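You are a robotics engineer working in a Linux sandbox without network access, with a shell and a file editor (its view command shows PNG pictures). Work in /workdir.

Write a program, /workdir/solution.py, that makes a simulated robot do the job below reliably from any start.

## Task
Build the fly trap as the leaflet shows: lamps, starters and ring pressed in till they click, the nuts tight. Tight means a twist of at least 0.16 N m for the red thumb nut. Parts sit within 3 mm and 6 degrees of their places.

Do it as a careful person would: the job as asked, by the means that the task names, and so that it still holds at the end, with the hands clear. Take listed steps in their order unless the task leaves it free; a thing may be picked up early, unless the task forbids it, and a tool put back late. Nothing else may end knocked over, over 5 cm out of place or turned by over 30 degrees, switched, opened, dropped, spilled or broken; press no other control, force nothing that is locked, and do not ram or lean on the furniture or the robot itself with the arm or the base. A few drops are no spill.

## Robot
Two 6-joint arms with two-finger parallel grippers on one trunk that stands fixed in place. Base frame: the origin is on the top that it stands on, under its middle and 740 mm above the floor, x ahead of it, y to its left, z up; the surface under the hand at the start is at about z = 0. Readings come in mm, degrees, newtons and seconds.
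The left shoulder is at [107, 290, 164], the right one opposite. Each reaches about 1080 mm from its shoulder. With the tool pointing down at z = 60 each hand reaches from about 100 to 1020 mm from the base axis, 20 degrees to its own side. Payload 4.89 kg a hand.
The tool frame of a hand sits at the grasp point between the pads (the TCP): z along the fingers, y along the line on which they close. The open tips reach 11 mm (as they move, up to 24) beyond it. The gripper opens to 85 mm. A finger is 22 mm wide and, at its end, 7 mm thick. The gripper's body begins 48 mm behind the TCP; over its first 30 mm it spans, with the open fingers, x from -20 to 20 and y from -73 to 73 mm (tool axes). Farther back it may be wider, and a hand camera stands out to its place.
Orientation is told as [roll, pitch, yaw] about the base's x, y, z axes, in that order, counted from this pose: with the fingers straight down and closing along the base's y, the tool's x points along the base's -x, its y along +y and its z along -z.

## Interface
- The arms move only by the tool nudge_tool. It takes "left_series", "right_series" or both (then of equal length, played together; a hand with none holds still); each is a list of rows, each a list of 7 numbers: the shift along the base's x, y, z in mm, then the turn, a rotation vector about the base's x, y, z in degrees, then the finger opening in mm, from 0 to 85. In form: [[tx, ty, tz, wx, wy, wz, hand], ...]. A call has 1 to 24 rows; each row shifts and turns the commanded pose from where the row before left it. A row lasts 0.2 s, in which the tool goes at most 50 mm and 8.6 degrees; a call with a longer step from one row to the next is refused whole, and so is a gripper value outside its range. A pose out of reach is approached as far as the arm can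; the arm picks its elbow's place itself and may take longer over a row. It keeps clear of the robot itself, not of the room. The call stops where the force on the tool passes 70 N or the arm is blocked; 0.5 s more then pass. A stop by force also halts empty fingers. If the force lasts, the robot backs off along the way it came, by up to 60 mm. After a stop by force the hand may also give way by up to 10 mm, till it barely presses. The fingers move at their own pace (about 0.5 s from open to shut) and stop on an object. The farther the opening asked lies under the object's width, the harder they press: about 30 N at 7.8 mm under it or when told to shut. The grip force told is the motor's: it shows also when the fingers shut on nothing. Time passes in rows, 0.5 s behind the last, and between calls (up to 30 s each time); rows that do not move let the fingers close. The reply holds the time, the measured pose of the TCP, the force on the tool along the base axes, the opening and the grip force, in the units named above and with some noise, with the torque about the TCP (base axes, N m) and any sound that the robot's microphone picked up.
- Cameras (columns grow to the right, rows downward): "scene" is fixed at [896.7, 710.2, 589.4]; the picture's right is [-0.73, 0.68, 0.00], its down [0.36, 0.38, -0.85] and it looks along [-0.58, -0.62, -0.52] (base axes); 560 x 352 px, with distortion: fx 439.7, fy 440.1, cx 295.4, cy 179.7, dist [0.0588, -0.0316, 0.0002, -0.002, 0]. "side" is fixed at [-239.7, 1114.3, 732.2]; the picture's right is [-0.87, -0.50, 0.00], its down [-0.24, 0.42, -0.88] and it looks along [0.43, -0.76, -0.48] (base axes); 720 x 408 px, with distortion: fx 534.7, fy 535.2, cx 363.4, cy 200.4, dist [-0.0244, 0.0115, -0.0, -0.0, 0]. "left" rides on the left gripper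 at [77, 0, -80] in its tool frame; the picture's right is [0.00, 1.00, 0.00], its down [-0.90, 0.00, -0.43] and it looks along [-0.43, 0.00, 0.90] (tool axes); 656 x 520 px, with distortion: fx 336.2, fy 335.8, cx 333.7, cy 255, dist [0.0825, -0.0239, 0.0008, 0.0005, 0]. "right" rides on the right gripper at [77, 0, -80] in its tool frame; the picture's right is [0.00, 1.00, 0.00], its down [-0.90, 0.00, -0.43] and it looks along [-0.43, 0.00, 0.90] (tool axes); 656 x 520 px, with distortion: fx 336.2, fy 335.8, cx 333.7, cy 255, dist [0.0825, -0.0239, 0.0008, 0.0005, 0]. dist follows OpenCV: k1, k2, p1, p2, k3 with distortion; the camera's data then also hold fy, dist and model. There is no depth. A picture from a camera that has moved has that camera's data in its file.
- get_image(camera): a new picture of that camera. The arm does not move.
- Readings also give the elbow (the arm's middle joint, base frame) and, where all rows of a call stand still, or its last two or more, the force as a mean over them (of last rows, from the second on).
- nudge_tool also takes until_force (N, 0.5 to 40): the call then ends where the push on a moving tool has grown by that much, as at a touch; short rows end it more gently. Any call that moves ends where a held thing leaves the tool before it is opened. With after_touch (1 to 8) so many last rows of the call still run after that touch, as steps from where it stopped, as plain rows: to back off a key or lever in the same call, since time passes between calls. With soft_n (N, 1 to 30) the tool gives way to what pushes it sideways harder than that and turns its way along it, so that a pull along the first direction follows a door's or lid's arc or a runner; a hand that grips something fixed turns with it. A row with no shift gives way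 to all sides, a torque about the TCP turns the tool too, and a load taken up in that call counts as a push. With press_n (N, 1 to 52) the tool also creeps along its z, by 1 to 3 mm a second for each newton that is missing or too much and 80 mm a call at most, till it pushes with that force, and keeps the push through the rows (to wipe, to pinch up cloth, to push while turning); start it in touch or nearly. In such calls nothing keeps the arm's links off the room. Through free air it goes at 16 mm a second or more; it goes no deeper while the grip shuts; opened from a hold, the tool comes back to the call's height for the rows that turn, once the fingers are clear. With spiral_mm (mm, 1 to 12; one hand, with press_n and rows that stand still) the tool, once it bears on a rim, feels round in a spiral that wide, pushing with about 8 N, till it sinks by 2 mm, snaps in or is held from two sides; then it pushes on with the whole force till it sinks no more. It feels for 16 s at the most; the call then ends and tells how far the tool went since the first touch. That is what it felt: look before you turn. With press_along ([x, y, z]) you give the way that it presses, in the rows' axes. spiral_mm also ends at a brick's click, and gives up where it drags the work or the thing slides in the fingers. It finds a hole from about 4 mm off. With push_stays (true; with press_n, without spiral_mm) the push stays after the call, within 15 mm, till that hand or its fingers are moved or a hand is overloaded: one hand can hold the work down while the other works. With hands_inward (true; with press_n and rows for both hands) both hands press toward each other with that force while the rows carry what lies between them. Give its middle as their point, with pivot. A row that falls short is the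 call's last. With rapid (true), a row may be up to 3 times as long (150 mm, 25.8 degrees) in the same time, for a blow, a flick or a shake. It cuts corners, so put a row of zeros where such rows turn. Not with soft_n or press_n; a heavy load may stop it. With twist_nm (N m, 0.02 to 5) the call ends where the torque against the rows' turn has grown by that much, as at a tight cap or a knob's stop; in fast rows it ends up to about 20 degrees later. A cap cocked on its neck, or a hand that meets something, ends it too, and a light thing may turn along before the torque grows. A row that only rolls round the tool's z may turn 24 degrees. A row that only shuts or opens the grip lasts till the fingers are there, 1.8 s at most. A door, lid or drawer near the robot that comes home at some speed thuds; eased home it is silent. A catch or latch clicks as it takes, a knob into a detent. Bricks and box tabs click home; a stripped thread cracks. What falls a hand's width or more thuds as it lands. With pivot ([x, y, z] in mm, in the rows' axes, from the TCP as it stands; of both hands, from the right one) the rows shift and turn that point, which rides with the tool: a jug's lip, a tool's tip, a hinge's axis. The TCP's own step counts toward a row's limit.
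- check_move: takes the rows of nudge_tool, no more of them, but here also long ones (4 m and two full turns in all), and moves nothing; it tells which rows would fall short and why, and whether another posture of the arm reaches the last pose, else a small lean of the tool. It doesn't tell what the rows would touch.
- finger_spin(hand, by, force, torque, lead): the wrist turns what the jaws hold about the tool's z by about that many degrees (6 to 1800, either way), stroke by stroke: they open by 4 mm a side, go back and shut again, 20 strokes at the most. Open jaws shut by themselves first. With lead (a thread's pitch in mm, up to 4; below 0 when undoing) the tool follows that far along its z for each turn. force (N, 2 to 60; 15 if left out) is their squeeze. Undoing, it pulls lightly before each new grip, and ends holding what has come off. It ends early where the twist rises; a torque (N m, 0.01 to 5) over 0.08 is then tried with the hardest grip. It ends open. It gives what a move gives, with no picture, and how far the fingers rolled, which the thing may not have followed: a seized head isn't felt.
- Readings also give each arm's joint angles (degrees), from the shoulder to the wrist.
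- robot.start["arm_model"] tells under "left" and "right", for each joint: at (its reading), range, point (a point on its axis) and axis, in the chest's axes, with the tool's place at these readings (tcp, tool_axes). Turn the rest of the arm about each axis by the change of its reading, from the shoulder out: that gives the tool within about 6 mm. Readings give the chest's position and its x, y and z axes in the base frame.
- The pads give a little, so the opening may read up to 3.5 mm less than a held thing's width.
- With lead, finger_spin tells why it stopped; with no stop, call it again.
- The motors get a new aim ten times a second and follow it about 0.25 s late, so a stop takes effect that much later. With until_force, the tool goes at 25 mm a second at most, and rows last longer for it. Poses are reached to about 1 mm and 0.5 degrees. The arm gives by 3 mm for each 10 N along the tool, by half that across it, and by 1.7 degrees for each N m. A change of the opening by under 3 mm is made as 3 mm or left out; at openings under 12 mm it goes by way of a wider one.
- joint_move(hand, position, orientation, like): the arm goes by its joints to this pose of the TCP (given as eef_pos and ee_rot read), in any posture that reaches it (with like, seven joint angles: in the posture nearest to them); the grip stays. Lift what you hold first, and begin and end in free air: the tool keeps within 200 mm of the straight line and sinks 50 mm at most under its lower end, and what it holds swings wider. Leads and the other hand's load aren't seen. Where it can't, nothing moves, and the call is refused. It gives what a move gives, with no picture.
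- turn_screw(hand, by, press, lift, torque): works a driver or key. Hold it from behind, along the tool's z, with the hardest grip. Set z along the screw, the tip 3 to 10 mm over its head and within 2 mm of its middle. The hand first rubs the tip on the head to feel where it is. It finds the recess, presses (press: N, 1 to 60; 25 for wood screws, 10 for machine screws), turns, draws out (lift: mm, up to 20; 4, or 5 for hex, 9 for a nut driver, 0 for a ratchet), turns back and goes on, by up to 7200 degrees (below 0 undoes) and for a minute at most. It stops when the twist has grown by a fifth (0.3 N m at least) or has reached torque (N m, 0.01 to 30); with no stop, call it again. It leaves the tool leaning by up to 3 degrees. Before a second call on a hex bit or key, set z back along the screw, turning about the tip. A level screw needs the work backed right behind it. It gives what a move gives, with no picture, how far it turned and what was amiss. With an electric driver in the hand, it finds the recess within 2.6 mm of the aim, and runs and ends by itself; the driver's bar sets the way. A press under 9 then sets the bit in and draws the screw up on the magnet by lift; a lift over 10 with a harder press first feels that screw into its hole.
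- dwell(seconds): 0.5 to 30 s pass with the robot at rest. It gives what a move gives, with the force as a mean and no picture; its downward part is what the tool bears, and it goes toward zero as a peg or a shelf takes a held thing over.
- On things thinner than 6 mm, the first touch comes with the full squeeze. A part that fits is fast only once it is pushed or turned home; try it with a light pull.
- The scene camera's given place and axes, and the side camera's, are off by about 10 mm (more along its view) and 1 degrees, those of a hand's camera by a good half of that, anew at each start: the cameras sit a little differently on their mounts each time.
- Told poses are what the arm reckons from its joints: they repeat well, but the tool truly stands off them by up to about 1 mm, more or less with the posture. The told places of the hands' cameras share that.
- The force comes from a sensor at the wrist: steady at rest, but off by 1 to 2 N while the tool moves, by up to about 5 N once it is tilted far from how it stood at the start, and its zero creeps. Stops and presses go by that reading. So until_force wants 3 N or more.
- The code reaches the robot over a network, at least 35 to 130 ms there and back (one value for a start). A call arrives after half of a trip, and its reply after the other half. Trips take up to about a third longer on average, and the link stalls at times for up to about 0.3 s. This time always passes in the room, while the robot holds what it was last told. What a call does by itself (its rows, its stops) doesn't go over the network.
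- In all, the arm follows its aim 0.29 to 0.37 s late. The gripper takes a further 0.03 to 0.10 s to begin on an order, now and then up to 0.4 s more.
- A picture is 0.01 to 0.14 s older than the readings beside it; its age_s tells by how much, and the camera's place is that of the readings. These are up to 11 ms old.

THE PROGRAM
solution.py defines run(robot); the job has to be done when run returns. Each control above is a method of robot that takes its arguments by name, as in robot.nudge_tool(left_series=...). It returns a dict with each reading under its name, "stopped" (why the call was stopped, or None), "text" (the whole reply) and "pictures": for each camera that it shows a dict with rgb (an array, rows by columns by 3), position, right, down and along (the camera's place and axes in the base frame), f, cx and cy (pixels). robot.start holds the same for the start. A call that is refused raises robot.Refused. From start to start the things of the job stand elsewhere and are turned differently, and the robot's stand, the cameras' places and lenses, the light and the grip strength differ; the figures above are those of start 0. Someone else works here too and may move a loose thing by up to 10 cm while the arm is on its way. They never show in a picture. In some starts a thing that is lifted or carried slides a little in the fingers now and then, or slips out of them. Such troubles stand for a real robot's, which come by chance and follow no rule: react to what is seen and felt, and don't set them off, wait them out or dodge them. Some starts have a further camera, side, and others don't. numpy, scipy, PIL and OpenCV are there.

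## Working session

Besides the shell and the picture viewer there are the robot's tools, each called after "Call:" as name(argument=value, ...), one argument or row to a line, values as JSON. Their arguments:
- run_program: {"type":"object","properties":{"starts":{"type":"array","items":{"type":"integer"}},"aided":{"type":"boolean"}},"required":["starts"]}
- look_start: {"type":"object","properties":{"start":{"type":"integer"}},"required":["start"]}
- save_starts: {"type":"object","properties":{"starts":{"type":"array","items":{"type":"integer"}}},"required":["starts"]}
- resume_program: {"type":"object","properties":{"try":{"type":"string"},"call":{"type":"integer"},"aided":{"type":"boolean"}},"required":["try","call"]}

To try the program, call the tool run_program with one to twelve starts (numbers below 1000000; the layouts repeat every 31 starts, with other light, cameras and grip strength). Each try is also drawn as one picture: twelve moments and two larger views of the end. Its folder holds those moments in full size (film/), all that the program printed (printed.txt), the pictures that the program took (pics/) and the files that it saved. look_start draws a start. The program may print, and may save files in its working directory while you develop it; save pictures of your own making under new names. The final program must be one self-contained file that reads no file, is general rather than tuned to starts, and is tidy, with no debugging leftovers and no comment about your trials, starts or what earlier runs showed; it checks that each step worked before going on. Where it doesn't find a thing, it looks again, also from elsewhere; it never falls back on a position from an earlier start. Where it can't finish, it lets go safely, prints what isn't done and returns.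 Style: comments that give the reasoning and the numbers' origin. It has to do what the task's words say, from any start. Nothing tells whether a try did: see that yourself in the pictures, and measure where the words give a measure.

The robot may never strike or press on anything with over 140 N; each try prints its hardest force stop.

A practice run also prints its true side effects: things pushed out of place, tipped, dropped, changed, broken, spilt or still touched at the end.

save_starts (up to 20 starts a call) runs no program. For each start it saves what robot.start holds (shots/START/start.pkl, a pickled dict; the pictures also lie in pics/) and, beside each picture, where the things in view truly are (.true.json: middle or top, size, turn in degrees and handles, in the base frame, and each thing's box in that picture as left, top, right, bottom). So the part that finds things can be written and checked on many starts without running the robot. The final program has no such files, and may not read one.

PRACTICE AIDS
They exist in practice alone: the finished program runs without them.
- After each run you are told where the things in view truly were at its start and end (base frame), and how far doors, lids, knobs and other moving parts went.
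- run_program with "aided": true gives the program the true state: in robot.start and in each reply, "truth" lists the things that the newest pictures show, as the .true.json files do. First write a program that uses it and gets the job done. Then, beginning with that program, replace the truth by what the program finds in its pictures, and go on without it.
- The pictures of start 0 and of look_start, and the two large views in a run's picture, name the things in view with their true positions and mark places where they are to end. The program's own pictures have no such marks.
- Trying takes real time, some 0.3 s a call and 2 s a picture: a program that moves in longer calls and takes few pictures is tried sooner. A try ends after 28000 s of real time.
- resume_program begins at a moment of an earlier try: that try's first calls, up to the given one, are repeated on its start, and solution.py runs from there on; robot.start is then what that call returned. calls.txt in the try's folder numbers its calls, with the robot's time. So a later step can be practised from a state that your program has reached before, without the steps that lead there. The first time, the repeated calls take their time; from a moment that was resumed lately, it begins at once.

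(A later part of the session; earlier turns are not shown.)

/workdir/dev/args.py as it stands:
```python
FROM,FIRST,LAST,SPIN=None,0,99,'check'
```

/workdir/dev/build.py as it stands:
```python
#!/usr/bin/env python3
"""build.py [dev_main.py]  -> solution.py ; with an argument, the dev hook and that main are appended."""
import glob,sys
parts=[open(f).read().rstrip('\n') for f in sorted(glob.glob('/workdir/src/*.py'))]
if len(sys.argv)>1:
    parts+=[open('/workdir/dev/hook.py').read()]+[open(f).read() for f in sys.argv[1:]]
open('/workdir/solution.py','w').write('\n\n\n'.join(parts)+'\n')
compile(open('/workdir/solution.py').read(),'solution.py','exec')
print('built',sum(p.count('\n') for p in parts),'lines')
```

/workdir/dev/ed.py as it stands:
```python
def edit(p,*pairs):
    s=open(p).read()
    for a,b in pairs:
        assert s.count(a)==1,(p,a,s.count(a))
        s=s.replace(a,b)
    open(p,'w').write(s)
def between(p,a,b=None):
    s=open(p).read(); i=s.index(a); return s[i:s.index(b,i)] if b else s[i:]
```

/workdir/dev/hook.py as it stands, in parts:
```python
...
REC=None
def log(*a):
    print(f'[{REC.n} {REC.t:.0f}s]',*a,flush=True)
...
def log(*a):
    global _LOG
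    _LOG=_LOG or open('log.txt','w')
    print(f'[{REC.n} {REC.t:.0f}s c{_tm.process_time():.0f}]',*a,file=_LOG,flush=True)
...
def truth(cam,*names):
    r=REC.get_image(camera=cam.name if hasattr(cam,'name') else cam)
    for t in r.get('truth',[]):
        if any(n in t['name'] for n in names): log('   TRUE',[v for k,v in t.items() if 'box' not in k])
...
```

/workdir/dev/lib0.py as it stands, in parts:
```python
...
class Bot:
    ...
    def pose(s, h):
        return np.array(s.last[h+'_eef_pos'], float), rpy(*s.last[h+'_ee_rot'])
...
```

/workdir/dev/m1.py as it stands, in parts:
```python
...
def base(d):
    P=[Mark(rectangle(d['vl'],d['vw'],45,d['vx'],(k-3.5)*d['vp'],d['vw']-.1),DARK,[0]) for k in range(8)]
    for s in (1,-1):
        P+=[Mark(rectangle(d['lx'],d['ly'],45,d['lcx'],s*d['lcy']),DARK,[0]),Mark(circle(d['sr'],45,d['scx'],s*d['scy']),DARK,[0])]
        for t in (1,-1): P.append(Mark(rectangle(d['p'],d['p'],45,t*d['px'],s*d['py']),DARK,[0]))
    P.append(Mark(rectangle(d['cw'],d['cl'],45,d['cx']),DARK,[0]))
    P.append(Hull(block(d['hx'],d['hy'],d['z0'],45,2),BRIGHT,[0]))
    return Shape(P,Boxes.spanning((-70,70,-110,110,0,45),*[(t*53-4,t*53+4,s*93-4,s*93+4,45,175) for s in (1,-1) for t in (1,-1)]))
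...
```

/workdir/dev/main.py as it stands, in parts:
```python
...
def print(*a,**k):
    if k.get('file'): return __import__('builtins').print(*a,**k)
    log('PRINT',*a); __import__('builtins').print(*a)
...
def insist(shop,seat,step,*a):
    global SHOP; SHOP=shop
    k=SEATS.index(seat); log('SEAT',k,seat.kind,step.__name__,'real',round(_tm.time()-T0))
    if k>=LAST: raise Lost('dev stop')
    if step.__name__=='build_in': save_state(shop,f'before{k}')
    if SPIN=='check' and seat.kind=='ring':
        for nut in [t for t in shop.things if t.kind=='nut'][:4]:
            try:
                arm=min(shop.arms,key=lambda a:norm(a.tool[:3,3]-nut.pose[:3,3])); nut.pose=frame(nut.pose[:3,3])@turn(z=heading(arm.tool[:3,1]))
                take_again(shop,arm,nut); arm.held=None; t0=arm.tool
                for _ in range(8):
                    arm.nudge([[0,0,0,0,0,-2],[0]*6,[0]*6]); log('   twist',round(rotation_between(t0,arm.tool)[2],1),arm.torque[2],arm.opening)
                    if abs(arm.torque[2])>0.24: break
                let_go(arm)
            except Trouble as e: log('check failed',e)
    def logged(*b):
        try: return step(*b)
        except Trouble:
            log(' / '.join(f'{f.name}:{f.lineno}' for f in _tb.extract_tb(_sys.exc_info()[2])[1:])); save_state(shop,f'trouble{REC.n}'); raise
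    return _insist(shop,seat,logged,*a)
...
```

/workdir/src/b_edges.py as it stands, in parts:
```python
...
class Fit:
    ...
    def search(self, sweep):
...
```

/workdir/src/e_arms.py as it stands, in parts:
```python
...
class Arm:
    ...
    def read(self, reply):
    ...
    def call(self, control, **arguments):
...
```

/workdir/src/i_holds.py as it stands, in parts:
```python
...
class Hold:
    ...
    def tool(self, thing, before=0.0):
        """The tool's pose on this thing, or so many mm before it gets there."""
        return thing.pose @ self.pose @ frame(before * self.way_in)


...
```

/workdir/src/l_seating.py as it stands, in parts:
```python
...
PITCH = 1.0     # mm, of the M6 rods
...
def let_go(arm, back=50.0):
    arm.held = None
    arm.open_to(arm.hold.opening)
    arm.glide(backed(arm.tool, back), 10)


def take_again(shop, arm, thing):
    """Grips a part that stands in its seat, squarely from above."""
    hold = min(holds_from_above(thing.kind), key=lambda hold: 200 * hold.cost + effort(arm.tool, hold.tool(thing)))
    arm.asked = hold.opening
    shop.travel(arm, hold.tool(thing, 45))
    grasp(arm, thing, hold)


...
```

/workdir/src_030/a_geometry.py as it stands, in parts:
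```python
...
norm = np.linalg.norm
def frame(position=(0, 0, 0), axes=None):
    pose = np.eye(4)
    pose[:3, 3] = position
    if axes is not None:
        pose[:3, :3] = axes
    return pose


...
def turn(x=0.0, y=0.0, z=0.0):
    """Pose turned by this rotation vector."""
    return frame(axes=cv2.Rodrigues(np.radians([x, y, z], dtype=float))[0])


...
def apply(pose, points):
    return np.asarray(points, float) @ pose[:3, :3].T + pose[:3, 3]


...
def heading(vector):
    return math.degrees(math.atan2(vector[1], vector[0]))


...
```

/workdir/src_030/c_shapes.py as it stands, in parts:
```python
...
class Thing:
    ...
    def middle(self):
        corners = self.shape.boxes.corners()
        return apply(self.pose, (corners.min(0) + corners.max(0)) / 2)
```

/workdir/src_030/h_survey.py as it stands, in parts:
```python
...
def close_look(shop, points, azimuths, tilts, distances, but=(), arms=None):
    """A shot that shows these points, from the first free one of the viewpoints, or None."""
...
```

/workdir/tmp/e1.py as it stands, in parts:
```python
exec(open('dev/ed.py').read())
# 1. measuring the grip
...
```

```bash
cd /workdir && cat > tmp/e2.py <<'EOF'
exec(open('dev/ed.py').read())
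edit('dev/main.py',(between('dev/main.py',"    if SPIN=='check' and seat.kind=='ring':","    def logged"),
'''    if SPIN=='check' and seat.kind=='ring':
        try:
            sh=close_look(shop,[apply(shop.base.pose,(0,0,185))],[0,60,-60],(10,25),(300,380))
            true=[t for t in REC.get_image(camera=sh.arm.name).get('truth',[]) if 'nut' in t['name']][0]
            nut=min([t for t in shop.things if t.kind=='nut'],key=lambda t:norm(t.middle()-true['centre']))
            arm=min(shop.arms,key=lambda a:norm(a.tool[:3,3]-nut.pose[:3,3])); nut.pose=frame(nut.pose[:3,3])@turn(z=heading(arm.tool[:3,1]))
            take_again(shop,arm,nut); arm.held=None; truth(arm,'nut')
            for tq in (0.2,0.25,0.3,0.35,0.45,0.6):
                arm.call('finger_spin',hand=arm.name,by=60,lead=PITCH,force=15,torque=tq); arm.aim=arm.tool; log('   NUT tq',tq); truth(arm,'nut')
            let_go(arm)
        except (Trouble,IndexError,AttributeError) as e: log('check failed',e)
'''))
EOF
python tmp/e2.py && python dev/build.py dev/args.py dev/main.py && rm -rf src_037 && cp -r src src_037
```

```text
built 2578 lines
```

Call:
run_program(
  starts=[43,44,45,46,62,63,64,65,66,67,68,69],
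  aided=true,
)

```text
start 43: the program ran to its end; ended at 2081 s after 922 calls; force stops 0; side effects: none; picture: runs/037_start43/film.png
truly, at the start (base frame, mm): wide grille middle [477.0, 267.0, 59.0], turned -92.0 degrees; narrow grille middle [407.0, 330.0, 59.0], turned -92.0 degrees; wide grille middle [513.0, 266.0, 59.0], turned -92.0 degrees; narrow grille middle [404.0, 208.0, 59.0], turned -92.0 degrees; yellow trap card middle [441.0, 268.0, 59.0], turned -92.0 degrees; grooved post middle [335.0, 381.0, 72.0], turned -94.0 degrees; grooved post middle [333.0, 345.0, 72.0], turned -94.0 degrees; grooved post middle [330.0, 309.0, 72.0], turned -94.0 degrees; grooved post middle [327.0, 273.0, 72.0], turned -94.0 degrees; fly trap roof middle [395.0, -277.0, 12.0], turned -74.0 degrees; orange catch tray middle [173.0, -57.0, 10.0], turned -63.0 degrees; blue lamp middle [326.0, 475.0, 8.0], turned 145.0 degrees; lamp starter middle [168.0, 267.0, 11.0], turned -36.0 degrees; blue lamp middle [118.0, 191.0, 8.0], turned -83.0 degrees; lamp starter middle [493.0, 491.0, 11.0], turned 67.0 degrees; red thumb nut middle [247.0, -285.0, 8.0], turned 70.0 degrees
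truly, at the end (base frame, mm): wide grille middle [426.0, 1.0, 98.0], turned -90.0 degrees; narrow grille middle [372.0, 94.0, 98.0], turned 0.0 degrees; wide grille middle [320.0, 1.0, 98.0], turned -90.0 degrees; narrow grille middle [374.0, -91.0, 98.0], turned -180.0 degrees; yellow trap card middle [400.0, 1.0, 86.0], turned -90.0 degrees; grooved post middle [320.0, -91.0, 97.0], turned 90.0 degrees; grooved post middle [319.0, 95.0, 97.0], turned 0.0 degrees; grooved post middle [426.0, -91.0, 97.0], turned 179.0 degrees; grooved post middle [425.0, 95.0, 97.0], turned -180.0 degrees; fly trap roof middle [373.0, 2.0, 164.0], turned -90.0 degrees; orange catch tray middle [330.0, 1.0, 16.0], turned -90.0 degrees; blue lamp middle [364.0, 29.0, 86.0], turned 90.0 degrees; lamp starter middle [364.0, 68.0, 55.0], turned -162.0 degrees; blue lamp middle [364.0, -25.0, 86.0], turned 90.0 degrees; lamp starter middle [364.0, -64.0, 55.0], turned -179.0 degrees; red thumb nut middle [425.0, 95.0, 165.0], turned 90.0 degrees
tray: the fingers did not close on the tray
tray: the tray is not where it was
The fly trap is built.

start 44: the program ran to its end; ended at 1309 s after 796 calls; force stops 0; side effects: ft roof is still touched; picture: runs/037_start44/film.png
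truly, at the start (base frame, mm): wide grille middle [423.0, 259.0, 59.0], turned -85.0 degrees; narrow grille middle [346.0, 314.0, 59.0], turned -85.0 degrees; wide grille middle [459.0, 262.0, 59.0], turned -85.0 degrees; narrow grille middle [356.0, 192.0, 59.0], turned -85.0 degrees; yellow trap card middle [387.0, 256.0, 59.0], turned -85.0 degrees; grooved post middle [272.0, 394.0, 72.0], turned -90.0 degrees; grooved post middle [272.0, 358.0, 72.0], turned -90.0 degrees; grooved post middle [272.0, 322.0, 72.0], turned -90.0 degrees; grooved post middle [272.0, 286.0, 72.0], turned -90.0 degrees; fly trap roof middle [411.0, -261.0, 12.0], turned -89.0 degrees; orange catch tray middle [52.0, -292.0, 10.0], turned 82.0 degrees; blue lamp middle [171.0, 94.0, 8.0], turned 137.0 degrees; lamp starter middle [519.0, 243.0, 11.0], turned -33.0 degrees; blue lamp middle [169.0, -23.0, 8.0], turned -97.0 degrees; lamp starter middle [18.0, 175.0, 11.0], turned -93.0 degrees; red thumb nut middle [219.0, -98.0, 8.0], turned 13.0 degrees
truly, at the end (base frame, mm): wide grille middle [383.0, -3.0, 98.0], turned -90.0 degrees; narrow grille middle [329.0, 91.0, 98.0], turned 180.0 degrees; wide grille middle [277.0, -3.0, 98.0], turned -90.0 degrees; narrow grille middle [330.0, -95.0, 98.0], turned 180.0 degrees; yellow trap card middle [355.0, -2.0, 86.0], turned -90.0 degrees; grooved post middle [276.0, -95.0, 97.0], turned 90.0 degrees; grooved post middle [277.0, 91.0, 97.0], turned -89.0 degrees; grooved post middle [382.0, -96.0, 97.0], turned 179.0 degrees; grooved post middle [383.0, 91.0, 97.0], turned -90.0 degrees; fly trap roof middle [333.0, 2.0, 197.0], turned -90.0 degrees; orange catch tray middle [285.0, -2.0, 16.0], turned -91.0 degrees;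 blue lamp middle [321.0, 25.0, 86.0], turned 90.0 degrees; lamp starter middle [321.0, -68.0, 55.0], turned 31.0 degrees; blue lamp middle [321.0, -29.0, 86.0], turned -90.0 degrees; lamp starter middle [322.0, 64.0, 55.0], turned 175.0 degrees; red thumb nut middle [219.0, -98.0, 8.0], turned 13.0 degrees
tray: the tray had to be moved first
tray: the right arm did not arrive (stopped in row 12 (right hand): the arm was blocked (upper arm on something outside); the commanded pose is now the measured one)
lamp: the right arm did not arrive (stopped in row 3 (right hand): the arm was blocked (upper arm on something outside); the commanded pose is now the measured one)
starter: the starter had to be moved first
post: the post does not go in
roof: the roof does not go in
roof: no way for the left arm
roof: no way for the left arm
roof: no way for the left arm
roof: no way for the left arm
roof: no way for the left arm
roof: there is no spot to set the roof down
roof: no way for the left arm
roof: no way for the left arm
roof: no way for the left arm
roof: no way for the left arm
roof: no way for the left arm
Stopped: the roof did not go in within 12 tries. Not done: roof, nut, nut, nut, nut, ring.
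the left hand could not be cleared: there is no spot to set the roof down

start 45: the program ran to its end; ended at 2116 s after 930 calls; force stops 0; side effects: none; picture: runs/037_start45/film.png
truly, at the start (base frame, mm): wide grille middle [537.0, 325.0, 59.0], turned -71.0 degrees; narrow grille middle [449.0, 359.0, 59.0], turned -71.0 degrees; wide grille middle [571.0, 337.0, 59.0], turned -71.0 degrees; narrow grille middle [489.0, 244.0, 59.0], turned -71.0 degrees; yellow trap card middle [503.0, 313.0, 59.0], turned -71.0 degrees; grooved post middle [362.0, 458.0, 72.0], turned -92.0 degrees; grooved post middle [360.0, 422.0, 72.0], turned -92.0 degrees; grooved post middle [359.0, 386.0, 72.0], turned -92.0 degrees; grooved post middle [357.0, 350.0, 72.0], turned -92.0 degrees; fly trap roof middle [465.0, -225.0, 12.0], turned -90.0 degrees; orange catch tray middle [257.0, -243.0, 10.0], turned 91.0 degrees; blue lamp middle [505.0, 45.0, 8.0], turned -150.0 degrees; lamp starter middle [608.0, 72.0, 11.0], turned -73.0 degrees; blue lamp middle [263.0, 277.0, 8.0], turned 166.0 degrees; lamp starter middle [177.0, 22.0, 11.0], turned 121.0 degrees; red thumb nut middle [146.0, -191.0, 8.0], turned -117.0 degrees
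truly, at the end (base frame, mm): wide grille middle [428.0, 49.0, 98.0], turned 90.0 degrees; narrow grille middle [375.0, 142.0, 98.0], turned 0.0 degrees; wide grille middle [322.0, 49.0, 98.0], turned -89.0 degrees; narrow grille middle [376.0, -44.0, 98.0], turned 0.0 degrees; yellow trap card middle [402.0, 50.0, 86.0], turned 90.0 degrees; grooved post middle [322.0, -43.0, 97.0], turned 90.0 degrees; grooved post middle [321.0, 142.0, 97.0], turned 180.0 degrees; grooved post middle [428.0, -43.0, 97.0], turned 180.0 degrees; grooved post middle [427.0, 143.0, 97.0], turned 1.0 degrees; fly trap roof middle [374.0, 50.0, 164.0], turned -89.0 degrees; orange catch tray middle [330.0, 49.0, 16.0], turned -90.0 degrees; blue lamp middle [366.0, 77.0, 86.0], turned 91.0 degrees; lamp starter middle [366.0, -16.0, 55.0], turned 158.0 degrees; blue lamp middle [366.0, 23.0, 86.0], turned 91.0 degrees; lamp starter middle [366.0, 116.0, 55.0], turned -165.0 degrees; red thumb nut middle [320.0, 143.0, 165.0], turned -135.0 degrees
nut: the nut slipped out of the fingers
The fly trap is built.

start 46: the program ran to its end; ended at 2070 s after 906 calls; force stops 0; side effects: none; picture: runs/037_start46/film.png
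truly, at the start (base frame, mm): wide grille middle [556.0, 250.0, 59.0], turned -93.0 degrees; narrow grille middle [488.0, 315.0, 59.0], turned -93.0 degrees; wide grille middle [592.0, 248.0, 59.0], turned -93.0 degrees; narrow grille middle [481.0, 193.0, 59.0], turned -93.0 degrees; yellow trap card middle [520.0, 252.0, 59.0], turned -93.0 degrees; grooved post middle [354.0, 462.0, 72.0], turned -76.0 degrees; grooved post middle [363.0, 427.0, 72.0], turned -76.0 degrees; grooved post middle [372.0, 392.0, 72.0], turned -76.0 degrees; grooved post middle [380.0, 357.0, 72.0], turned -76.0 degrees; fly trap roof middle [451.0, -205.0, 12.0], turned -90.0 degrees; orange catch tray middle [202.0, 180.0, 10.0], turned 106.0 degrees; blue lamp middle [265.0, 561.0, 8.0], turned 126.0 degrees; lamp starter middle [251.0, 321.0, 11.0], turned 59.0 degrees; blue lamp middle [551.0, 59.0, 8.0], turned -129.0 degrees; lamp starter middle [248.0, 28.0, 11.0], turned 84.0 degrees; red thumb nut middle [138.0, -327.0, 8.0], turned 140.0 degrees
truly, at the end (base frame, mm): wide grille middle [426.0, 49.0, 98.0], turned -91.0 degrees; narrow grille middle [375.0, 143.0, 98.0], turned -1.0 degrees; wide grille middle [319.0, 51.0, 98.0], turned -91.0 degrees; narrow grille middle [371.0, -43.0, 98.0], turned -1.0 degrees; yellow trap card middle [400.0, 50.0, 86.0], turned 89.0 degrees; grooved post middle [318.0, -41.0, 97.0], turned 88.0 degrees; grooved post middle [321.0, 145.0, 97.0], turned -1.0 degrees; grooved post middle [423.0, -44.0, 97.0], turned -1.0 degrees; grooved post middle [427.0, 142.0, 97.0], turned -1.0 degrees; fly trap roof middle [372.0, 50.0, 164.0], turned -91.0 degrees; orange catch tray middle [328.0, 51.0, 16.0], turned -91.0 degrees;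 blue lamp middle [364.0, 24.0, 86.0], turned -91.0 degrees; lamp starter middle [365.0, 117.0, 55.0], turned -1.0 degrees; blue lamp middle [365.0, 78.0, 86.0], turned -91.0 degrees; lamp starter middle [363.0, -15.0, 55.0], turned 37.0 degrees; red thumb nut middle [317.0, -42.0, 165.0], turned 158.0 degrees
The fly trap is built.

start 62: the program ran to its end; ended at 2157 s after 924 calls; force stops 0; side effects: none; picture: runs/037_start62/film.png
truly, at the start (base frame, mm): wide grille middle [483.0, 280.0, 59.0], turned -90.0 degrees; narrow grille middle [411.0, 341.0, 59.0], turned -90.0 degrees; wide grille middle [519.0, 280.0, 59.0], turned -90.0 degrees; narrow grille middle [411.0, 219.0, 59.0], turned -90.0 degrees; yellow trap card middle [447.0, 280.0, 59.0], turned -90.0 degrees; grooved post middle [347.0, 363.0, 72.0], turned -96.0 degrees; grooved post middle [343.0, 327.0, 72.0], turned -96.0 degrees; grooved post middle [340.0, 291.0, 72.0], turned -96.0 degrees; grooved post middle [336.0, 255.0, 72.0], turned -96.0 degrees; fly trap roof middle [438.0, -331.0, 12.0], turned -97.0 degrees; orange catch tray middle [183.0, -118.0, 10.0], turned -110.0 degrees; blue lamp middle [381.0, 473.0, 8.0], turned 118.0 degrees; lamp starter middle [241.0, 363.0, 11.0], turned -93.0 degrees; blue lamp middle [607.0, 285.0, 8.0], turned -172.0 degrees; lamp starter middle [535.0, 24.0, 11.0], turned 163.0 degrees; red thumb nut middle [229.0, -443.0, 8.0], turned -57.0 degrees
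truly, at the end (base frame, mm): wide grille middle [425.0, -1.0, 98.0], turned -90.0 degrees; narrow grille middle [373.0, 93.0, 98.0], turned 0.0 degrees; wide grille middle [320.0, 1.0, 98.0], turned -91.0 degrees; narrow grille middle [372.0, -92.0, 98.0], turned 179.0 degrees; yellow trap card middle [400.0, -1.0, 86.0], turned 90.0 degrees; grooved post middle [318.0, -92.0, 97.0], turned 90.0 degrees; grooved post middle [321.0, 94.0, 97.0], turned -91.0 degrees; grooved post middle [424.0, -94.0, 97.0], turned 179.0 degrees; grooved post middle [426.0, 93.0, 97.0], turned 180.0 degrees; fly trap roof middle [373.0, 0.0, 164.0], turned 89.0 degrees; orange catch tray middle [329.0, 0.0, 16.0], turned -91.0 degrees; blue lamp middle [364.0, -27.0, 86.0], turned -90.0 degrees; lamp starter middle [365.0, 66.0, 55.0], turned 180.0 degrees; blue lamp middle [365.0, 27.0, 86.0], turned -91.0 degrees; lamp starter middle [364.0, -66.0, 55.0], turned 1.0 degrees; red thumb nut middle [319.0, -92.0, 165.0], turned 1.0 degrees
nut: the fingers did not close on the nut
nut: the nut is not where it was
The fly trap is built.

start 63: the program ran to its end; ended at 2224 s after 959 calls; force stops 0; side effects: none; picture: runs/037_start63/film.png
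truly, at the start (base frame, mm): wide grille middle [477.0, 237.0, 59.0], turned -90.0 degrees; narrow grille middle [405.0, 298.0, 59.0], turned -90.0 degrees; wide grille middle [513.0, 237.0, 59.0], turned -90.0 degrees; narrow grille middle [404.0, 176.0, 59.0], turned -90.0 degrees; yellow trap card middle [441.0, 237.0, 59.0], turned -90.0 degrees; grooved post middle [336.0, 314.0, 72.0], turned -92.0 degrees; grooved post middle [335.0, 278.0, 72.0], turned -92.0 degrees; grooved post middle [333.0, 242.0, 72.0], turned -92.0 degrees; grooved post middle [332.0, 206.0, 72.0], turned -92.0 degrees; fly trap roof middle [449.0, -336.0, 12.0], turned -94.0 degrees; orange catch tray middle [207.0, -54.0, 10.0], turned 8.0 degrees; blue lamp middle [232.0, 153.0, 8.0], turned 10.0 degrees; lamp starter middle [665.0, 101.0, 11.0], turned -82.0 degrees; blue lamp middle [521.0, 9.0, 8.0], turned -64.0 degrees; lamp starter middle [127.0, 305.0, 11.0], turned 23.0 degrees; red thumb nut middle [203.0, -248.0, 8.0], turned 140.0 degrees
truly, at the end (base frame, mm): wide grille middle [426.0, -51.0, 98.0], turned -91.0 degrees; narrow grille middle [374.0, 43.0, 98.0], turned 0.0 degrees; wide grille middle [320.0, -50.0, 98.0], turned -90.0 degrees; narrow grille middle [373.0, -142.0, 98.0], turned 180.0 degrees; yellow trap card middle [401.0, -49.0, 86.0], turned 90.0 degrees; grooved post middle [319.0, -142.0, 97.0], turned 180.0 degrees; grooved post middle [320.0, 44.0, 97.0], turned -90.0 degrees; grooved post middle [425.0, -143.0, 97.0], turned 179.0 degrees; grooved post middle [426.0, 43.0, 97.0], turned -180.0 degrees; fly trap roof middle [373.0, -49.0, 164.0], turned -90.0 degrees; orange catch tray middle [329.0, -49.0, 16.0], turned -90.0 degrees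; blue lamp middle [365.0, -22.0, 86.0], turned 90.0 degrees; lamp starter middle [365.0, 17.0, 55.0], turned 1.0 degrees; blue lamp middle [364.0, -76.0, 86.0], turned -90.0 degrees; lamp starter middle [364.0, -115.0, 55.0], turned -167.0 degrees; red thumb nut middle [319.0, -142.0, 165.0], turned 132.0 degrees
tray: the tray is not where it was
starter: the starter had to be moved first
nut: the nut slipped out of the fingers
The fly trap is built.

start 64: the program ran to its end; ended at 2259 s after 1003 calls; force stops 0; side effects: none; picture: runs/037_start64/film.png
truly, at the start (base frame, mm): wide grille middle [467.0, 373.0, 59.0], turned -92.0 degrees; narrow grille middle [396.0, 436.0, 59.0], turned -92.0 degrees; wide grille middle [503.0, 372.0, 59.0], turned -92.0 degrees; narrow grille middle [393.0, 314.0, 59.0], turned -92.0 degrees; yellow trap card middle [431.0, 374.0, 59.0], turned -92.0 degrees; grooved post middle [332.0, 476.0, 72.0], turned -90.0 degrees; grooved post middle [332.0, 440.0, 72.0], turned -90.0 degrees; grooved post middle [332.0, 404.0, 72.0], turned -90.0 degrees; grooved post middle [332.0, 368.0, 72.0], turned -90.0 degrees; fly trap roof middle [425.0, -267.0, 12.0], turned -90.0 degrees; orange catch tray middle [177.0, -25.0, 10.0], turned -89.0 degrees; blue lamp middle [479.0, 551.0, 8.0], turned 115.0 degrees; lamp starter middle [307.0, 573.0, 11.0], turned -154.0 degrees; blue lamp middle [611.0, 130.0, 8.0], turned 24.0 degrees; lamp starter middle [237.0, 245.0, 11.0], turned -168.0 degrees; red thumb nut middle [422.0, -411.0, 8.0], turned 178.0 degrees
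truly, at the end (base frame, mm): wide grille middle [427.0, 101.0, 98.0], turned -89.0 degrees; narrow grille middle [373.0, 194.0, 98.0], turned -180.0 degrees; wide grille middle [321.0, 101.0, 98.0], turned -90.0 degrees; narrow grille middle [375.0, 8.0, 98.0], turned 1.0 degrees; yellow trap card middle [402.0, 101.0, 86.0], turned -89.0 degrees; grooved post middle [322.0, 7.0, 97.0], turned -179.0 degrees; grooved post middle [320.0, 194.0, 97.0], turned -179.0 degrees; grooved post middle [428.0, 8.0, 97.0], turned -180.0 degrees; grooved post middle [425.0, 194.0, 97.0], turned 1.0 degrees; fly trap roof middle [374.0, 101.0, 164.0], turned -89.0 degrees; orange catch tray middle [330.0, 100.0, 16.0], turned -89.0 degrees; blue lamp middle [366.0, 128.0, 86.0], turned -90.0 degrees; lamp starter middle [365.0, 167.0, 55.0], turned -161.0 degrees; blue lamp middle [366.0, 74.0, 86.0], turned -89.0 degrees; lamp starter middle [366.0, 35.0, 55.0], turned -1.0 degrees; red thumb nut middle [322.0, 7.0, 165.0], turned 124.0 degrees
tray: the tray does not sit in its place
lamp: the lamp slipped out of the fingers
card: the card is not where it was
ring: the ring had to be moved first
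The fly trap is built.

start 65: the program ran to its end; ended at 2094 s after 926 calls; force stops 0; side effects: none; picture: runs/037_start65/film.png
truly, at the start (base frame, mm): wide grille middle [492.0, 232.0, 59.0], turned -91.0 degrees; narrow grille middle [421.0, 295.0, 59.0], turned -91.0 degrees; wide grille middle [528.0, 232.0, 59.0], turned -91.0 degrees; narrow grille middle [419.0, 173.0, 59.0], turned -91.0 degrees; yellow trap card middle [456.0, 233.0, 59.0], turned -91.0 degrees; grooved post middle [358.0, 351.0, 72.0], turned -94.0 degrees; grooved post middle [355.0, 315.0, 72.0], turned -94.0 degrees; grooved post middle [353.0, 279.0, 72.0], turned -94.0 degrees; grooved post middle [351.0, 243.0, 72.0], turned -94.0 degrees; fly trap roof middle [465.0, -325.0, 12.0], turned -90.0 degrees; orange catch tray middle [124.0, -250.0, 10.0], turned -30.0 degrees; blue lamp middle [145.0, -57.0, 8.0], turned -87.0 degrees; lamp starter middle [515.0, 54.0, 11.0], turned 58.0 degrees; blue lamp middle [137.0, 261.0, 8.0], turned 119.0 degrees; lamp starter middle [251.0, 85.0, 11.0], turned -21.0 degrees; red thumb nut middle [223.0, -316.0, 8.0], turned 148.0 degrees
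truly, at the end (base frame, mm): wide grille middle [427.0, -48.0, 98.0], turned 90.0 degrees; narrow grille middle [373.0, 45.0, 98.0], turned 0.0 degrees; wide grille middle [321.0, -49.0, 98.0], turned -90.0 degrees; narrow grille middle [375.0, -140.0, 98.0], turned -180.0 degrees; yellow trap card middle [402.0, -48.0, 86.0], turned -90.0 degrees; grooved post middle [321.0, -141.0, 97.0], turned -90.0 degrees; grooved post middle [320.0, 44.0, 97.0], turned -89.0 degrees; grooved post middle [428.0, -140.0, 97.0], turned -179.0 degrees; grooved post middle [426.0, 45.0, 97.0], turned -180.0 degrees; fly trap roof middle [374.0, -48.0, 164.0], turned 91.0 degrees; orange catch tray middle [332.0, -48.0, 16.0], turned -90.0 degrees; blue lamp middle [366.0, -21.0, 86.0], turned 90.0 degrees; lamp starter middle [365.0, 18.0, 55.0], turned 1.0 degrees; blue lamp middle [366.0, -75.0, 86.0], turned 91.0 degrees; lamp starter middle [366.0, -114.0, 55.0], turned -178.0 degrees; red thumb nut middle [426.0, 45.0, 165.0], turned 161.0 degrees
tray: the tray had to be moved first
The fly trap is built.

start 66: the program ran to its end; ended at 251 s after 183 calls; force stops 0; side effects: none; picture: runs/037_start66/film.png
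truly, at the start (base frame, mm): wide grille middle [538.0, 331.0, 59.0], turned -63.0 degrees; narrow grille middle [446.0, 354.0, 59.0], turned -63.0 degrees; wide grille middle [570.0, 348.0, 59.0], turned -63.0 degrees; narrow grille middle [501.0, 245.0, 59.0], turned -63.0 degrees; yellow trap card middle [506.0, 315.0, 59.0], turned -63.0 degrees; grooved post middle [353.0, 447.0, 72.0], turned -90.0 degrees; grooved post middle [353.0, 411.0, 72.0], turned -90.0 degrees; grooved post middle [353.0, 375.0, 72.0], turned -90.0 degrees; grooved post middle [353.0, 339.0, 72.0], turned -90.0 degrees; fly trap roof middle [452.0, -193.0, 12.0], turned -90.0 degrees; orange catch tray middle [172.0, 87.0, 10.0], turned 37.0 degrees; blue lamp middle [220.0, 278.0, 8.0], turned 171.0 degrees; lamp starter middle [544.0, 144.0, 11.0], turned -29.0 degrees; blue lamp middle [286.0, 244.0, 8.0], turned 5.0 degrees; lamp starter middle [97.0, 224.0, 11.0], turned -124.0 degrees; red thumb nut middle [282.0, -183.0, 8.0], turned 106.0 degrees
truly, at the end (base frame, mm): wide grille middle [538.0, 331.0, 59.0], turned -63.0 degrees; narrow grille middle [446.0, 354.0, 59.0], turned -63.0 degrees; wide grille middle [570.0, 348.0, 59.0], turned -63.0 degrees; narrow grille middle [501.0, 245.0, 59.0], turned -63.0 degrees; yellow trap card middle [506.0, 315.0, 59.0], turned -63.0 degrees; grooved post middle [353.0, 447.0, 72.0], turned -90.0 degrees; grooved post middle [353.0, 411.0, 72.0], turned -90.0 degrees; grooved post middle [353.0, 375.0, 72.0], turned -90.0 degrees; grooved post middle [353.0, 339.0, 72.0], turned -90.0 degrees; fly trap roof middle [452.0, -193.0, 12.0], turned -90.0 degrees; orange catch tray middle [145.0, -15.0, 10.0], turned 88.0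 degrees; blue lamp middle [220.0, 278.0, 8.0], turned 171.0 degrees; lamp starter middle [544.0, 144.0, 11.0], turned -29.0 degrees; blue lamp middle [286.0, 244.0, 8.0], turned 5.0 degrees; lamp starter middle [97.0, 224.0, 11.0], turned -124.0 degrees; red thumb nut middle [282.0, -183.0, 8.0], turned 106.0 degrees
tray: the tray slipped out of the fingers
tray: the fingers were stopped on their way to the tray
tray: the fingers were stopped on their way to the tray
tray: the fingers were stopped on their way to the tray
tray: the fingers were stopped on their way to the tray
tray: the fingers were stopped on their way to the tray
tray: the fingers were stopped on their way to the tray
tray: the fingers were stopped on their way to the tray
tray: the fingers were stopped on their way to the tray
tray: the fingers were stopped on their way to the tray
tray: the fingers were stopped on their way to the tray
tray: the fingers were stopped on their way to the tray
Stopped: the tray did not go in within 12 tries. Not done: tray, lamp, lamp, starter, starter, card, post, post, post, post, wide grille, wide grille, narrow grille, narrow grille, roof, nut, nut, nut, nut, ring.

start 67: the program ran to its end; ended at 2179 s after 943 calls; force stops 0; side effects: none; picture: runs/037_start67/film.png
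truly, at the start (base frame, mm): wide grille middle [511.0, 168.0, 59.0], turned -97.0 degrees; narrow grille middle [447.0, 237.0, 59.0], turned -97.0 degrees; wide grille middle [547.0, 164.0, 59.0], turned -97.0 degrees; narrow grille middle [433.0, 116.0, 59.0], turned -97.0 degrees; yellow trap card middle [476.0, 173.0, 59.0], turned -97.0 degrees; grooved post middle [370.0, 292.0, 72.0], turned -94.0 degrees; grooved post middle [368.0, 256.0, 72.0], turned -94.0 degrees; grooved post middle [365.0, 220.0, 72.0], turned -94.0 degrees; grooved post middle [362.0, 184.0, 72.0], turned -94.0 degrees; fly trap roof middle [465.0, -425.0, 12.0], turned -90.0 degrees; orange catch tray middle [122.0, -235.0, 10.0], turned -172.0 degrees; blue lamp middle [86.0, 161.0, 8.0], turned 105.0 degrees; lamp starter middle [236.0, -110.0, 11.0], turned 40.0 degrees; blue lamp middle [101.0, -90.0, 8.0], turned -66.0 degrees; lamp starter middle [258.0, 266.0, 11.0], turned -161.0 degrees; red thumb nut middle [285.0, -467.0, 8.0], turned -13.0 degrees
truly, at the end (base frame, mm): wide grille middle [427.0, -146.0, 98.0], turned -89.0 degrees; narrow grille middle [373.0, -54.0, 98.0], turned 1.0 degrees; wide grille middle [321.0, -148.0, 98.0], turned -89.0 degrees; narrow grille middle [375.0, -239.0, 98.0], turned -179.0 degrees; yellow trap card middle [401.0, -146.0, 86.0], turned 91.0 degrees; grooved post middle [322.0, -240.0, 97.0], turned -180.0 degrees; grooved post middle [320.0, -54.0, 97.0], turned -179.0 degrees; grooved post middle [428.0, -238.0, 97.0], turned -180.0 degrees; grooved post middle [426.0, -53.0, 97.0], turned -179.0 degrees; fly trap roof middle [374.0, -146.0, 164.0], turned 91.0 degrees; orange catch tray middle [330.0, -146.0, 16.0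], turned -89.0 degrees; blue lamp middle [366.0, -173.0, 86.0], turned 91.0 degrees; lamp starter middle [365.0, -80.0, 55.0], turned -152.0 degrees; blue lamp middle [365.0, -119.0, 86.0], turned -89.0 degrees; lamp starter middle [366.0, -212.0, 55.0], turned 2.0 degrees; red thumb nut middle [320.0, -54.0, 165.0], turned 9.0 degrees
ring: the ring had to be moved first
The fly trap is built.

start 68: the program ran to its end; ended at 2135 s after 959 calls; force stops 0; side effects: none; picture: runs/037_start68/film.png
truly, at the start (base frame, mm): wide grille middle [553.0, 216.0, 59.0], turned -117.0 degrees; narrow grille middle [516.0, 303.0, 59.0], turned -117.0 degrees; wide grille middle [585.0, 200.0, 59.0], turned -117.0 degrees; narrow grille middle [461.0, 194.0, 59.0], turned -117.0 degrees; yellow trap card middle [521.0, 232.0, 59.0], turned -117.0 degrees; grooved post middle [318.0, 322.0, 72.0], turned -81.0 degrees; grooved post middle [324.0, 286.0, 72.0], turned -81.0 degrees; grooved post middle [329.0, 251.0, 72.0], turned -81.0 degrees; grooved post middle [335.0, 215.0, 72.0], turned -81.0 degrees; fly trap roof middle [454.0, -349.0, 12.0], turned -91.0 degrees; orange catch tray middle [285.0, -304.0, 10.0], turned -160.0 degrees; blue lamp middle [204.0, 24.0, 8.0], turned 86.0 degrees; lamp starter middle [155.0, 270.0, 11.0], turned 117.0 degrees; blue lamp middle [407.0, 472.0, 8.0], turned -89.0 degrees; lamp starter middle [204.0, -176.0, 11.0], turned -136.0 degrees; red thumb nut middle [201.0, -487.0, 8.0], turned 133.0 degrees
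truly, at the end (base frame, mm): wide grille middle [427.0, -50.0, 98.0], turned -90.0 degrees; narrow grille middle [374.0, 43.0, 98.0], turned 180.0 degrees; wide grille middle [321.0, -49.0, 98.0], turned -90.0 degrees; narrow grille middle [373.0, -141.0, 98.0], turned 0.0 degrees; yellow trap card middle [401.0, -50.0, 86.0], turned 90.0 degrees; grooved post middle [320.0, -142.0, 97.0], turned 179.0 degrees; grooved post middle [320.0, 44.0, 97.0], turned -91.0 degrees; grooved post middle [426.0, -142.0, 97.0], turned 180.0 degrees; grooved post middle [426.0, 43.0, 97.0], turned -180.0 degrees; fly trap roof middle [374.0, -49.0, 164.0], turned -90.0 degrees; orange catch tray middle [331.0, -49.0, 16.0], turned -90.0 degrees; blue lamp middle [365.0, -22.0, 86.0], turned 90.0 degrees; lamp starter middle [365.0, -115.0, 55.0], turned -179.0 degrees; blue lamp middle [365.0, -76.0, 86.0], turned -90.0 degrees; lamp starter middle [365.0, 17.0, 55.0], turned 179.0 degrees; red thumb nut middle [320.0, -142.0, 165.0], turned 8.0 degrees
lamp: the lamp is not where it was
roof: the roof does not go in
The fly trap is built.

start 69: the program ran to its end; ended at 2186 s after 978 calls; force stops 0; side effects: none; picture: runs/037_start69/film.png
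truly, at the start (base frame, mm): wide grille middle [598.0, 189.0, 59.0], turned -86.0 degrees; narrow grille middle [522.0, 244.0, 59.0], turned -86.0 degrees; wide grille middle [634.0, 191.0, 59.0], turned -86.0 degrees; narrow grille middle [531.0, 122.0, 59.0], turned -86.0 degrees; yellow trap card middle [562.0, 186.0, 59.0], turned -86.0 degrees; grooved post middle [410.0, 312.0, 72.0], turned -96.0 degrees; grooved post middle [406.0, 277.0, 72.0], turned -96.0 degrees; grooved post middle [402.0, 241.0, 72.0], turned -96.0 degrees; grooved post middle [398.0, 205.0, 72.0], turned -96.0 degrees; fly trap roof middle [465.0, -325.0, 12.0], turned -90.0 degrees; orange catch tray middle [262.0, -287.0, 10.0], turned 27.0 degrees; blue lamp middle [361.0, 455.0, 8.0], turned -110.0 degrees; lamp starter middle [189.0, 70.0, 11.0], turned -78.0 degrees; blue lamp middle [99.0, 245.0, 8.0], turned -38.0 degrees; lamp starter middle [147.0, 332.0, 11.0], turned -134.0 degrees; red thumb nut middle [322.0, -412.0, 8.0], turned 70.0 degrees
truly, at the end (base frame, mm): wide grille middle [429.0, -54.0, 98.0], turned -91.0 degrees; narrow grille middle [378.0, 40.0, 98.0], turned -1.0 degrees; wide grille middle [322.0, -52.0, 98.0], turned -91.0 degrees; narrow grille middle [374.0, -146.0, 98.0], turned -1.0 degrees; yellow trap card middle [403.0, -53.0, 86.0], turned 89.0 degrees; grooved post middle [320.0, -145.0, 97.0], turned -91.0 degrees; grooved post middle [324.0, 41.0, 97.0], turned -1.0 degrees; grooved post middle [426.0, -147.0, 97.0], turned 179.0 degrees; grooved post middle [431.0, 39.0, 97.0], turned 179.0 degrees; fly trap roof middle [375.0, -53.0, 164.0], turned 89.0 degrees; orange catch tray middle [331.0, -52.0, 16.0], turned -91.0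 degrees; blue lamp middle [368.0, -26.0, 86.0], turned -92.0 degrees; lamp starter middle [369.0, 13.0, 55.0], turned 180.0 degrees; blue lamp middle [367.0, -80.0, 86.0], turned 89.0 degrees; lamp starter middle [366.0, -119.0, 55.0], turned -15.0 degrees; red thumb nut middle [324.0, 41.0, 165.0], turned 93.0 degrees
starter: the starter had to be moved first
post: the post does not go in
The fly trap is built.
```

```bash
cd /workdir; for r in runs/037_*; do echo $r $(grep -A40 "SEAT 19" $r/log.txt | grep "TRUE\|finger_spin\|check failed" | python -c "
import sys,re
o=[]
for l in sys.stdin:
    if 'TRUE' in l:
        m=re.search(r'\], (-?[\d.]+), (\d+), \[',l); o.append('yaw'+m.group(1))
    elif 'finger_spin' in l:
        o.append('r'+re.search(r'rolled: (-?[\d.]+)',l).group(1)[:-2]+('T' if 'torque asked' in l else '('+l.split('stopped:')[1][:50]+')' if 'stopped' in l else '')+('CRACK' if 'crack' in l else ''))
    else: o.append(l[:80])
print(' '.join(o))"); done
```

```text
runs/037_start43 yaw103.0 r0T yaw104.0 r0T yaw99.0 r0T yaw97.0 r5T yaw92.0 r60 yaw91.0 r60 yaw90.0
runs/037_start44
runs/037_start45 yaw-112.0 r0T yaw-110.0 r0T yaw-116.0 r6T yaw-128.0 r0T yaw-133.0 r60 yaw-134.0 r60 yaw-135.0
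runs/037_start46 yaw166.0 r0T yaw163.0 r0T yaw161.0 r0T yaw159.0 r0T yaw159.0 r60 yaw158.0 r60 yaw157.0
runs/037_start62 yaw3.0 r0T yaw3.0 r0T yaw3.0 r0T yaw3.0 r60 yaw2.0 r60 yaw2.0 r60 yaw1.0
runs/037_start63 yaw136.0 r0T yaw135.0 r0T yaw135.0 r60 yaw134.0 r60 yaw133.0 r60 yaw133.0 r60 yaw132.0
runs/037_start64 yaw143.0 r0T yaw134.0 r0T yaw132.0 r0T yaw131.0 r0T yaw129.0 r0T yaw126.0 r60 yaw124.0
runs/037_start65 yaw174.0 r0T yaw167.0 r0T yaw163.0 r0T yaw163.0 r0T yaw162.0 r60 yaw162.0 r60 yaw161.0
runs/037_start66
runs/037_start67 yaw21.0 r0T yaw12.0 r0T yaw11.0 r0T yaw11.0 r60 yaw10.0 r60 yaw10.0 r60 yaw9.0
runs/037_start68 yaw11.0 r1T yaw11.0 r0T yaw11.0 r1T yaw11.0 r60 yaw10.0 r60 yaw9.0 r60 yaw8.0
runs/037_start69 yaw100.0 r1T yaw98.0 r0T yaw95.0 r60 yaw94.0 r31T yaw94.0 r60 yaw93.0 r60 yaw93.0
```

```bash
cd /workdir && grep -v "fit_\|STATE\|stop on\|heard\|twist" runs/037_start66/log.txt | cut -c1-200 | head -40; echo; grep -v "fit_\|STATE\|heard\|twist" runs/037_start44/log.txt | cut -c1-200 | sed -n '/SEAT 0/,/SEAT 2/p' | head -40
```

```text
[70 70s c13] wall -590.0 base [375.32  50.01   0.07] -0.011347186329656913
[70 70s c13]    roof [ 454. -193.   12.]
[70 70s c13]    easel [ 648. -223.  130.]
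[70 70s c13]    panel board [522. 323.  11.]
[70 70s c13]    post board [353. 337.   9.]
[70 70s c13]    tray [173.  87.  10.]
[70 70s c13]    lamp [287. 243.   8.]
[70 70s c13]    lamp [221. 278.   8.]
[70 70s c13]    starter [ 97. 223.  10.]
[70 70s c13]    starter [545. 144.  10.]
[70 70s c13]    nut [ 300. -283.    7.]
[70 70s c13]    nut [ 241. -283.    7.]
[70 70s c13]    nut [  95. -119.    7.]
[70 70s c13]    nut [ 282. -183.    7.]
[70 70s c13]    block [255. 394.  10.]
[70 70s c13]    ring [210. 452.   7.]
[70 70s c13] SEAT 0 tray build_in real 114
[79 92s c13]   picked right 14.0 cost 0.0 F [ 0.2 -0.1 -1.3]
[81 94s c13] build_in:2362 / put_in:2052 / wrapper:2552 / hover:1920 / travel:1083 / go:1059 / follow:803 / nudge:793
[81 94s c13] PRINT tray: the tray slipped out of the fingers
[88 104s c13]   found tray [144.83 -16.23   9.93] [-0.  0.  1.]
[96 115s c15] build_in:2359 / take:2320 / move_aside:2226 / pick_to_carry:2115 / wrapper:2552 / pick:1667 / grasp:1632
[96 115s c15] PRINT tray: the fingers were stopped on their way to the tray
[106 130s c16] build_in:2359 / take:2320 / move_aside:2226 / pick_to_carry:2115 / wrapper:2552 / pick:1667 / grasp:1632
[106 130s c16] PRINT tray: the fingers were stopped on their way to the tray
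[115 146s c18] build_in:2359 / take:2320 / move_aside:2226 / pick_to_carry:2115 / wrapper:2552 / pick:1667 / grasp:1632
[115 146s c18] PRINT tray: the fingers were stopped on their way to the tray
[124 161s c19] build_in:2359 / take:2320 / move_aside:2226 / pick_to_carry:2115 / wrapper:2552 / pick:1667 / grasp:1632
[124 161s c19] PRINT tray: the fingers were stopped on their way to the tray
[133 175s c21] build_in:2359 / take:2320 / move_aside:2226 / pick_to_carry:2115 / wrapper:2552 / pick:1667 / grasp:1632
[133 175s c21] PRINT tray: the fingers were stopped on their way to the tray
[140 185s c22] build_in:2359 / take:2320 / move_aside:2226 / pick_to_carry:2115 / wrapper:2552 / pick:1667 / grasp:1632
[140 185s c22] PRINT tray: the fingers were stopped on their way to the tray
[149 199s c23] build_in:2359 / take:2320 / move_aside:2226 / pick_to_carry:2115 / wrapper:2552 / pick:1667 / grasp:1632
[149 199s c23] PRINT tray: the fingers were stopped on their way to the tray
[156 210s c25] build_in:2359 / take:2320 / move_aside:2226 / pick_to_carry:2115 / wrapper:2552 / pick:1667 / grasp:1632
[156 210s c25] PRINT tray: the fingers were stopped on their way to the tray
[163 220s c26] build_in:2359 / take:2320 / move_aside:2226 / pick_to_carry:2115 / wrapper:2552 / pick:1667 / grasp:1632
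[163 220s c26] PRINT tray: the fingers were stopped on their way to the tray
[172 234s c28] build_in:2359 / take:2320 / move_aside:2226 / pick_to_carry:2115 / wrapper:2552 / pick:1667 / grasp:1632

[70 74s c13] SEAT 0 tray build_in real 121
[80 101s c14]   picked right 27.3 cost 0.0 F [-0.5  0.2 -0.3]
[86 114s c14]   set down right [520.6  67.6  76.8]
[100 149s c19]   picked left 4.1 cost 1.0 F [-0.1  1.2 -4.3]
[107 166s c19]   set down left [ 103.2 -246.8   84.2]
[107 166s c19] build_in:2359 / take:2321
[107 166s c19] PRINT tray: the tray had to be moved first
[116 182s c20]   picked left 13.9 cost 0.0 F [ 0.6 -0.6 -1. ]
[121 194s c24]   > right nudge_tool ['the right upper arm leant on something, up to 39 N', 'stopped in row 12 (right hand): the arm was blocked (upper arm on some']
[121 194s c24] build_in:2362 / put_in:2052 / wrapper:2552 / hover:1923 / post_watcher:1802 / go:1061
[121 194s c24] PRINT tray: the right arm did not arrive (stopped in row 12 (right hand): the arm was blocked (upper arm on something outside); the commanded pose is now the measured one)
[123 196s c24]   > left nudge_tool ['the right upper arm leant on something, up to 14 N']
[123 196s c29]   hover left watched False [-120.23   -0.48   45.51    0.1    -0.36    0.22]
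[124 202s c29]   > left nudge_tool ['the right upper arm leant on something, up to 15 N']
[126 204s c29]   > left nudge_tool ['the right upper arm leant on something, up to 16 N']
[127 206s c29]   > left nudge_tool ['the right upper arm leant on something, up to 11 N']
[129 207s c29]   > left nudge_tool ['the right upper arm leant on something, up to 12 N']
[130 212s c29]   > left nudge_tool ['the right upper arm leant on something, up to 15 N']
[131 216s c29]   > left nudge_tool ['the right upper arm leant on something, up to 14 N']
[132 219s c29]   > left nudge_tool ['the right upper arm leant on something, up to 15 N', 'stopped in row 10 (left hand): touch']
[132 219s c29]    stop on way to -5: out 2.0 [-31.49   0.12   7.64   0.01  -0.03  -0.09] F [ 0.2 -0.2 -0.9]
[133 220s c29]   > left nudge_tool ['the right upper arm leant on something, up to 13 N']
[134 221s c29]   > left nudge_tool ['the right upper arm leant on something, up to 14 N', 'stopped in row 5 (left hand): touch']
[134 221s c29]    stop on way to -5: out 2.1 [-31.59  -0.38   7.14   0.01  -0.03  -0.09] F [-0.4 -0.3 -0.9]
[135 222s c29]   > left nudge_tool ['the right upper arm leant on something, up to 13 N']
[136 224s c29]   > left nudge_tool ['the right upper arm leant on something, up to 15 N', 'stopped in row 7 (left hand): touch']
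[136 224s c29]    stop on way to -5: out 1.8 [-31.29  -0.78   7.54   0.01  -0.03  -0.09] F [ 0.2  0.  -0.3]
[137 225s c29]   > left nudge_tool ['the right upper arm leant on something, up to 14 N']
[138 227s c29]   > left nudge_tool ['the right upper arm leant on something, up to 15 N', 'stopped in row 7 (left hand): touch']
[138 227s c29]    stop on way to -5: out 1.2 [-30.69   0.02   8.04   0.01  -0.03  -0.09] F [ 0.6 -0.2 -0.6]
[139 229s c29]   > left nudge_tool ['the right upper arm leant on something, up to 13 N']
[140 230s c29]   > left nudge_tool ['the right upper arm leant on something, up to 17 N']
[141 232s c29]   > left nudge_tool ['the right upper arm leant on something, up to 13 N']
[142 232s c30]   seat out 0.8
[142 232s c30] SEAT 0 tray put_back real 321
[142 232s c30] SEAT 1 lamp build_in real 321
[144 238s c31]   > left nudge_tool ['the right upper arm leant on something, up to 30 N']
[145 240s c32]   > right nudge_tool ['the right upper arm leant on something, up to 11 N']
[147 242s c32]   > right nudge_tool ['the right upper arm leant on something, up to 84 N', 'hardest press of base, trunk or arm so far: 84 N', 'stopped in row 3 (right hand): the arm was blocked (uppe
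[147 242s c32] build_in:2359 / take:2312 / wrapper:2552 / pick:1658 / approach:1648 / travel:1090 / go:1061
```

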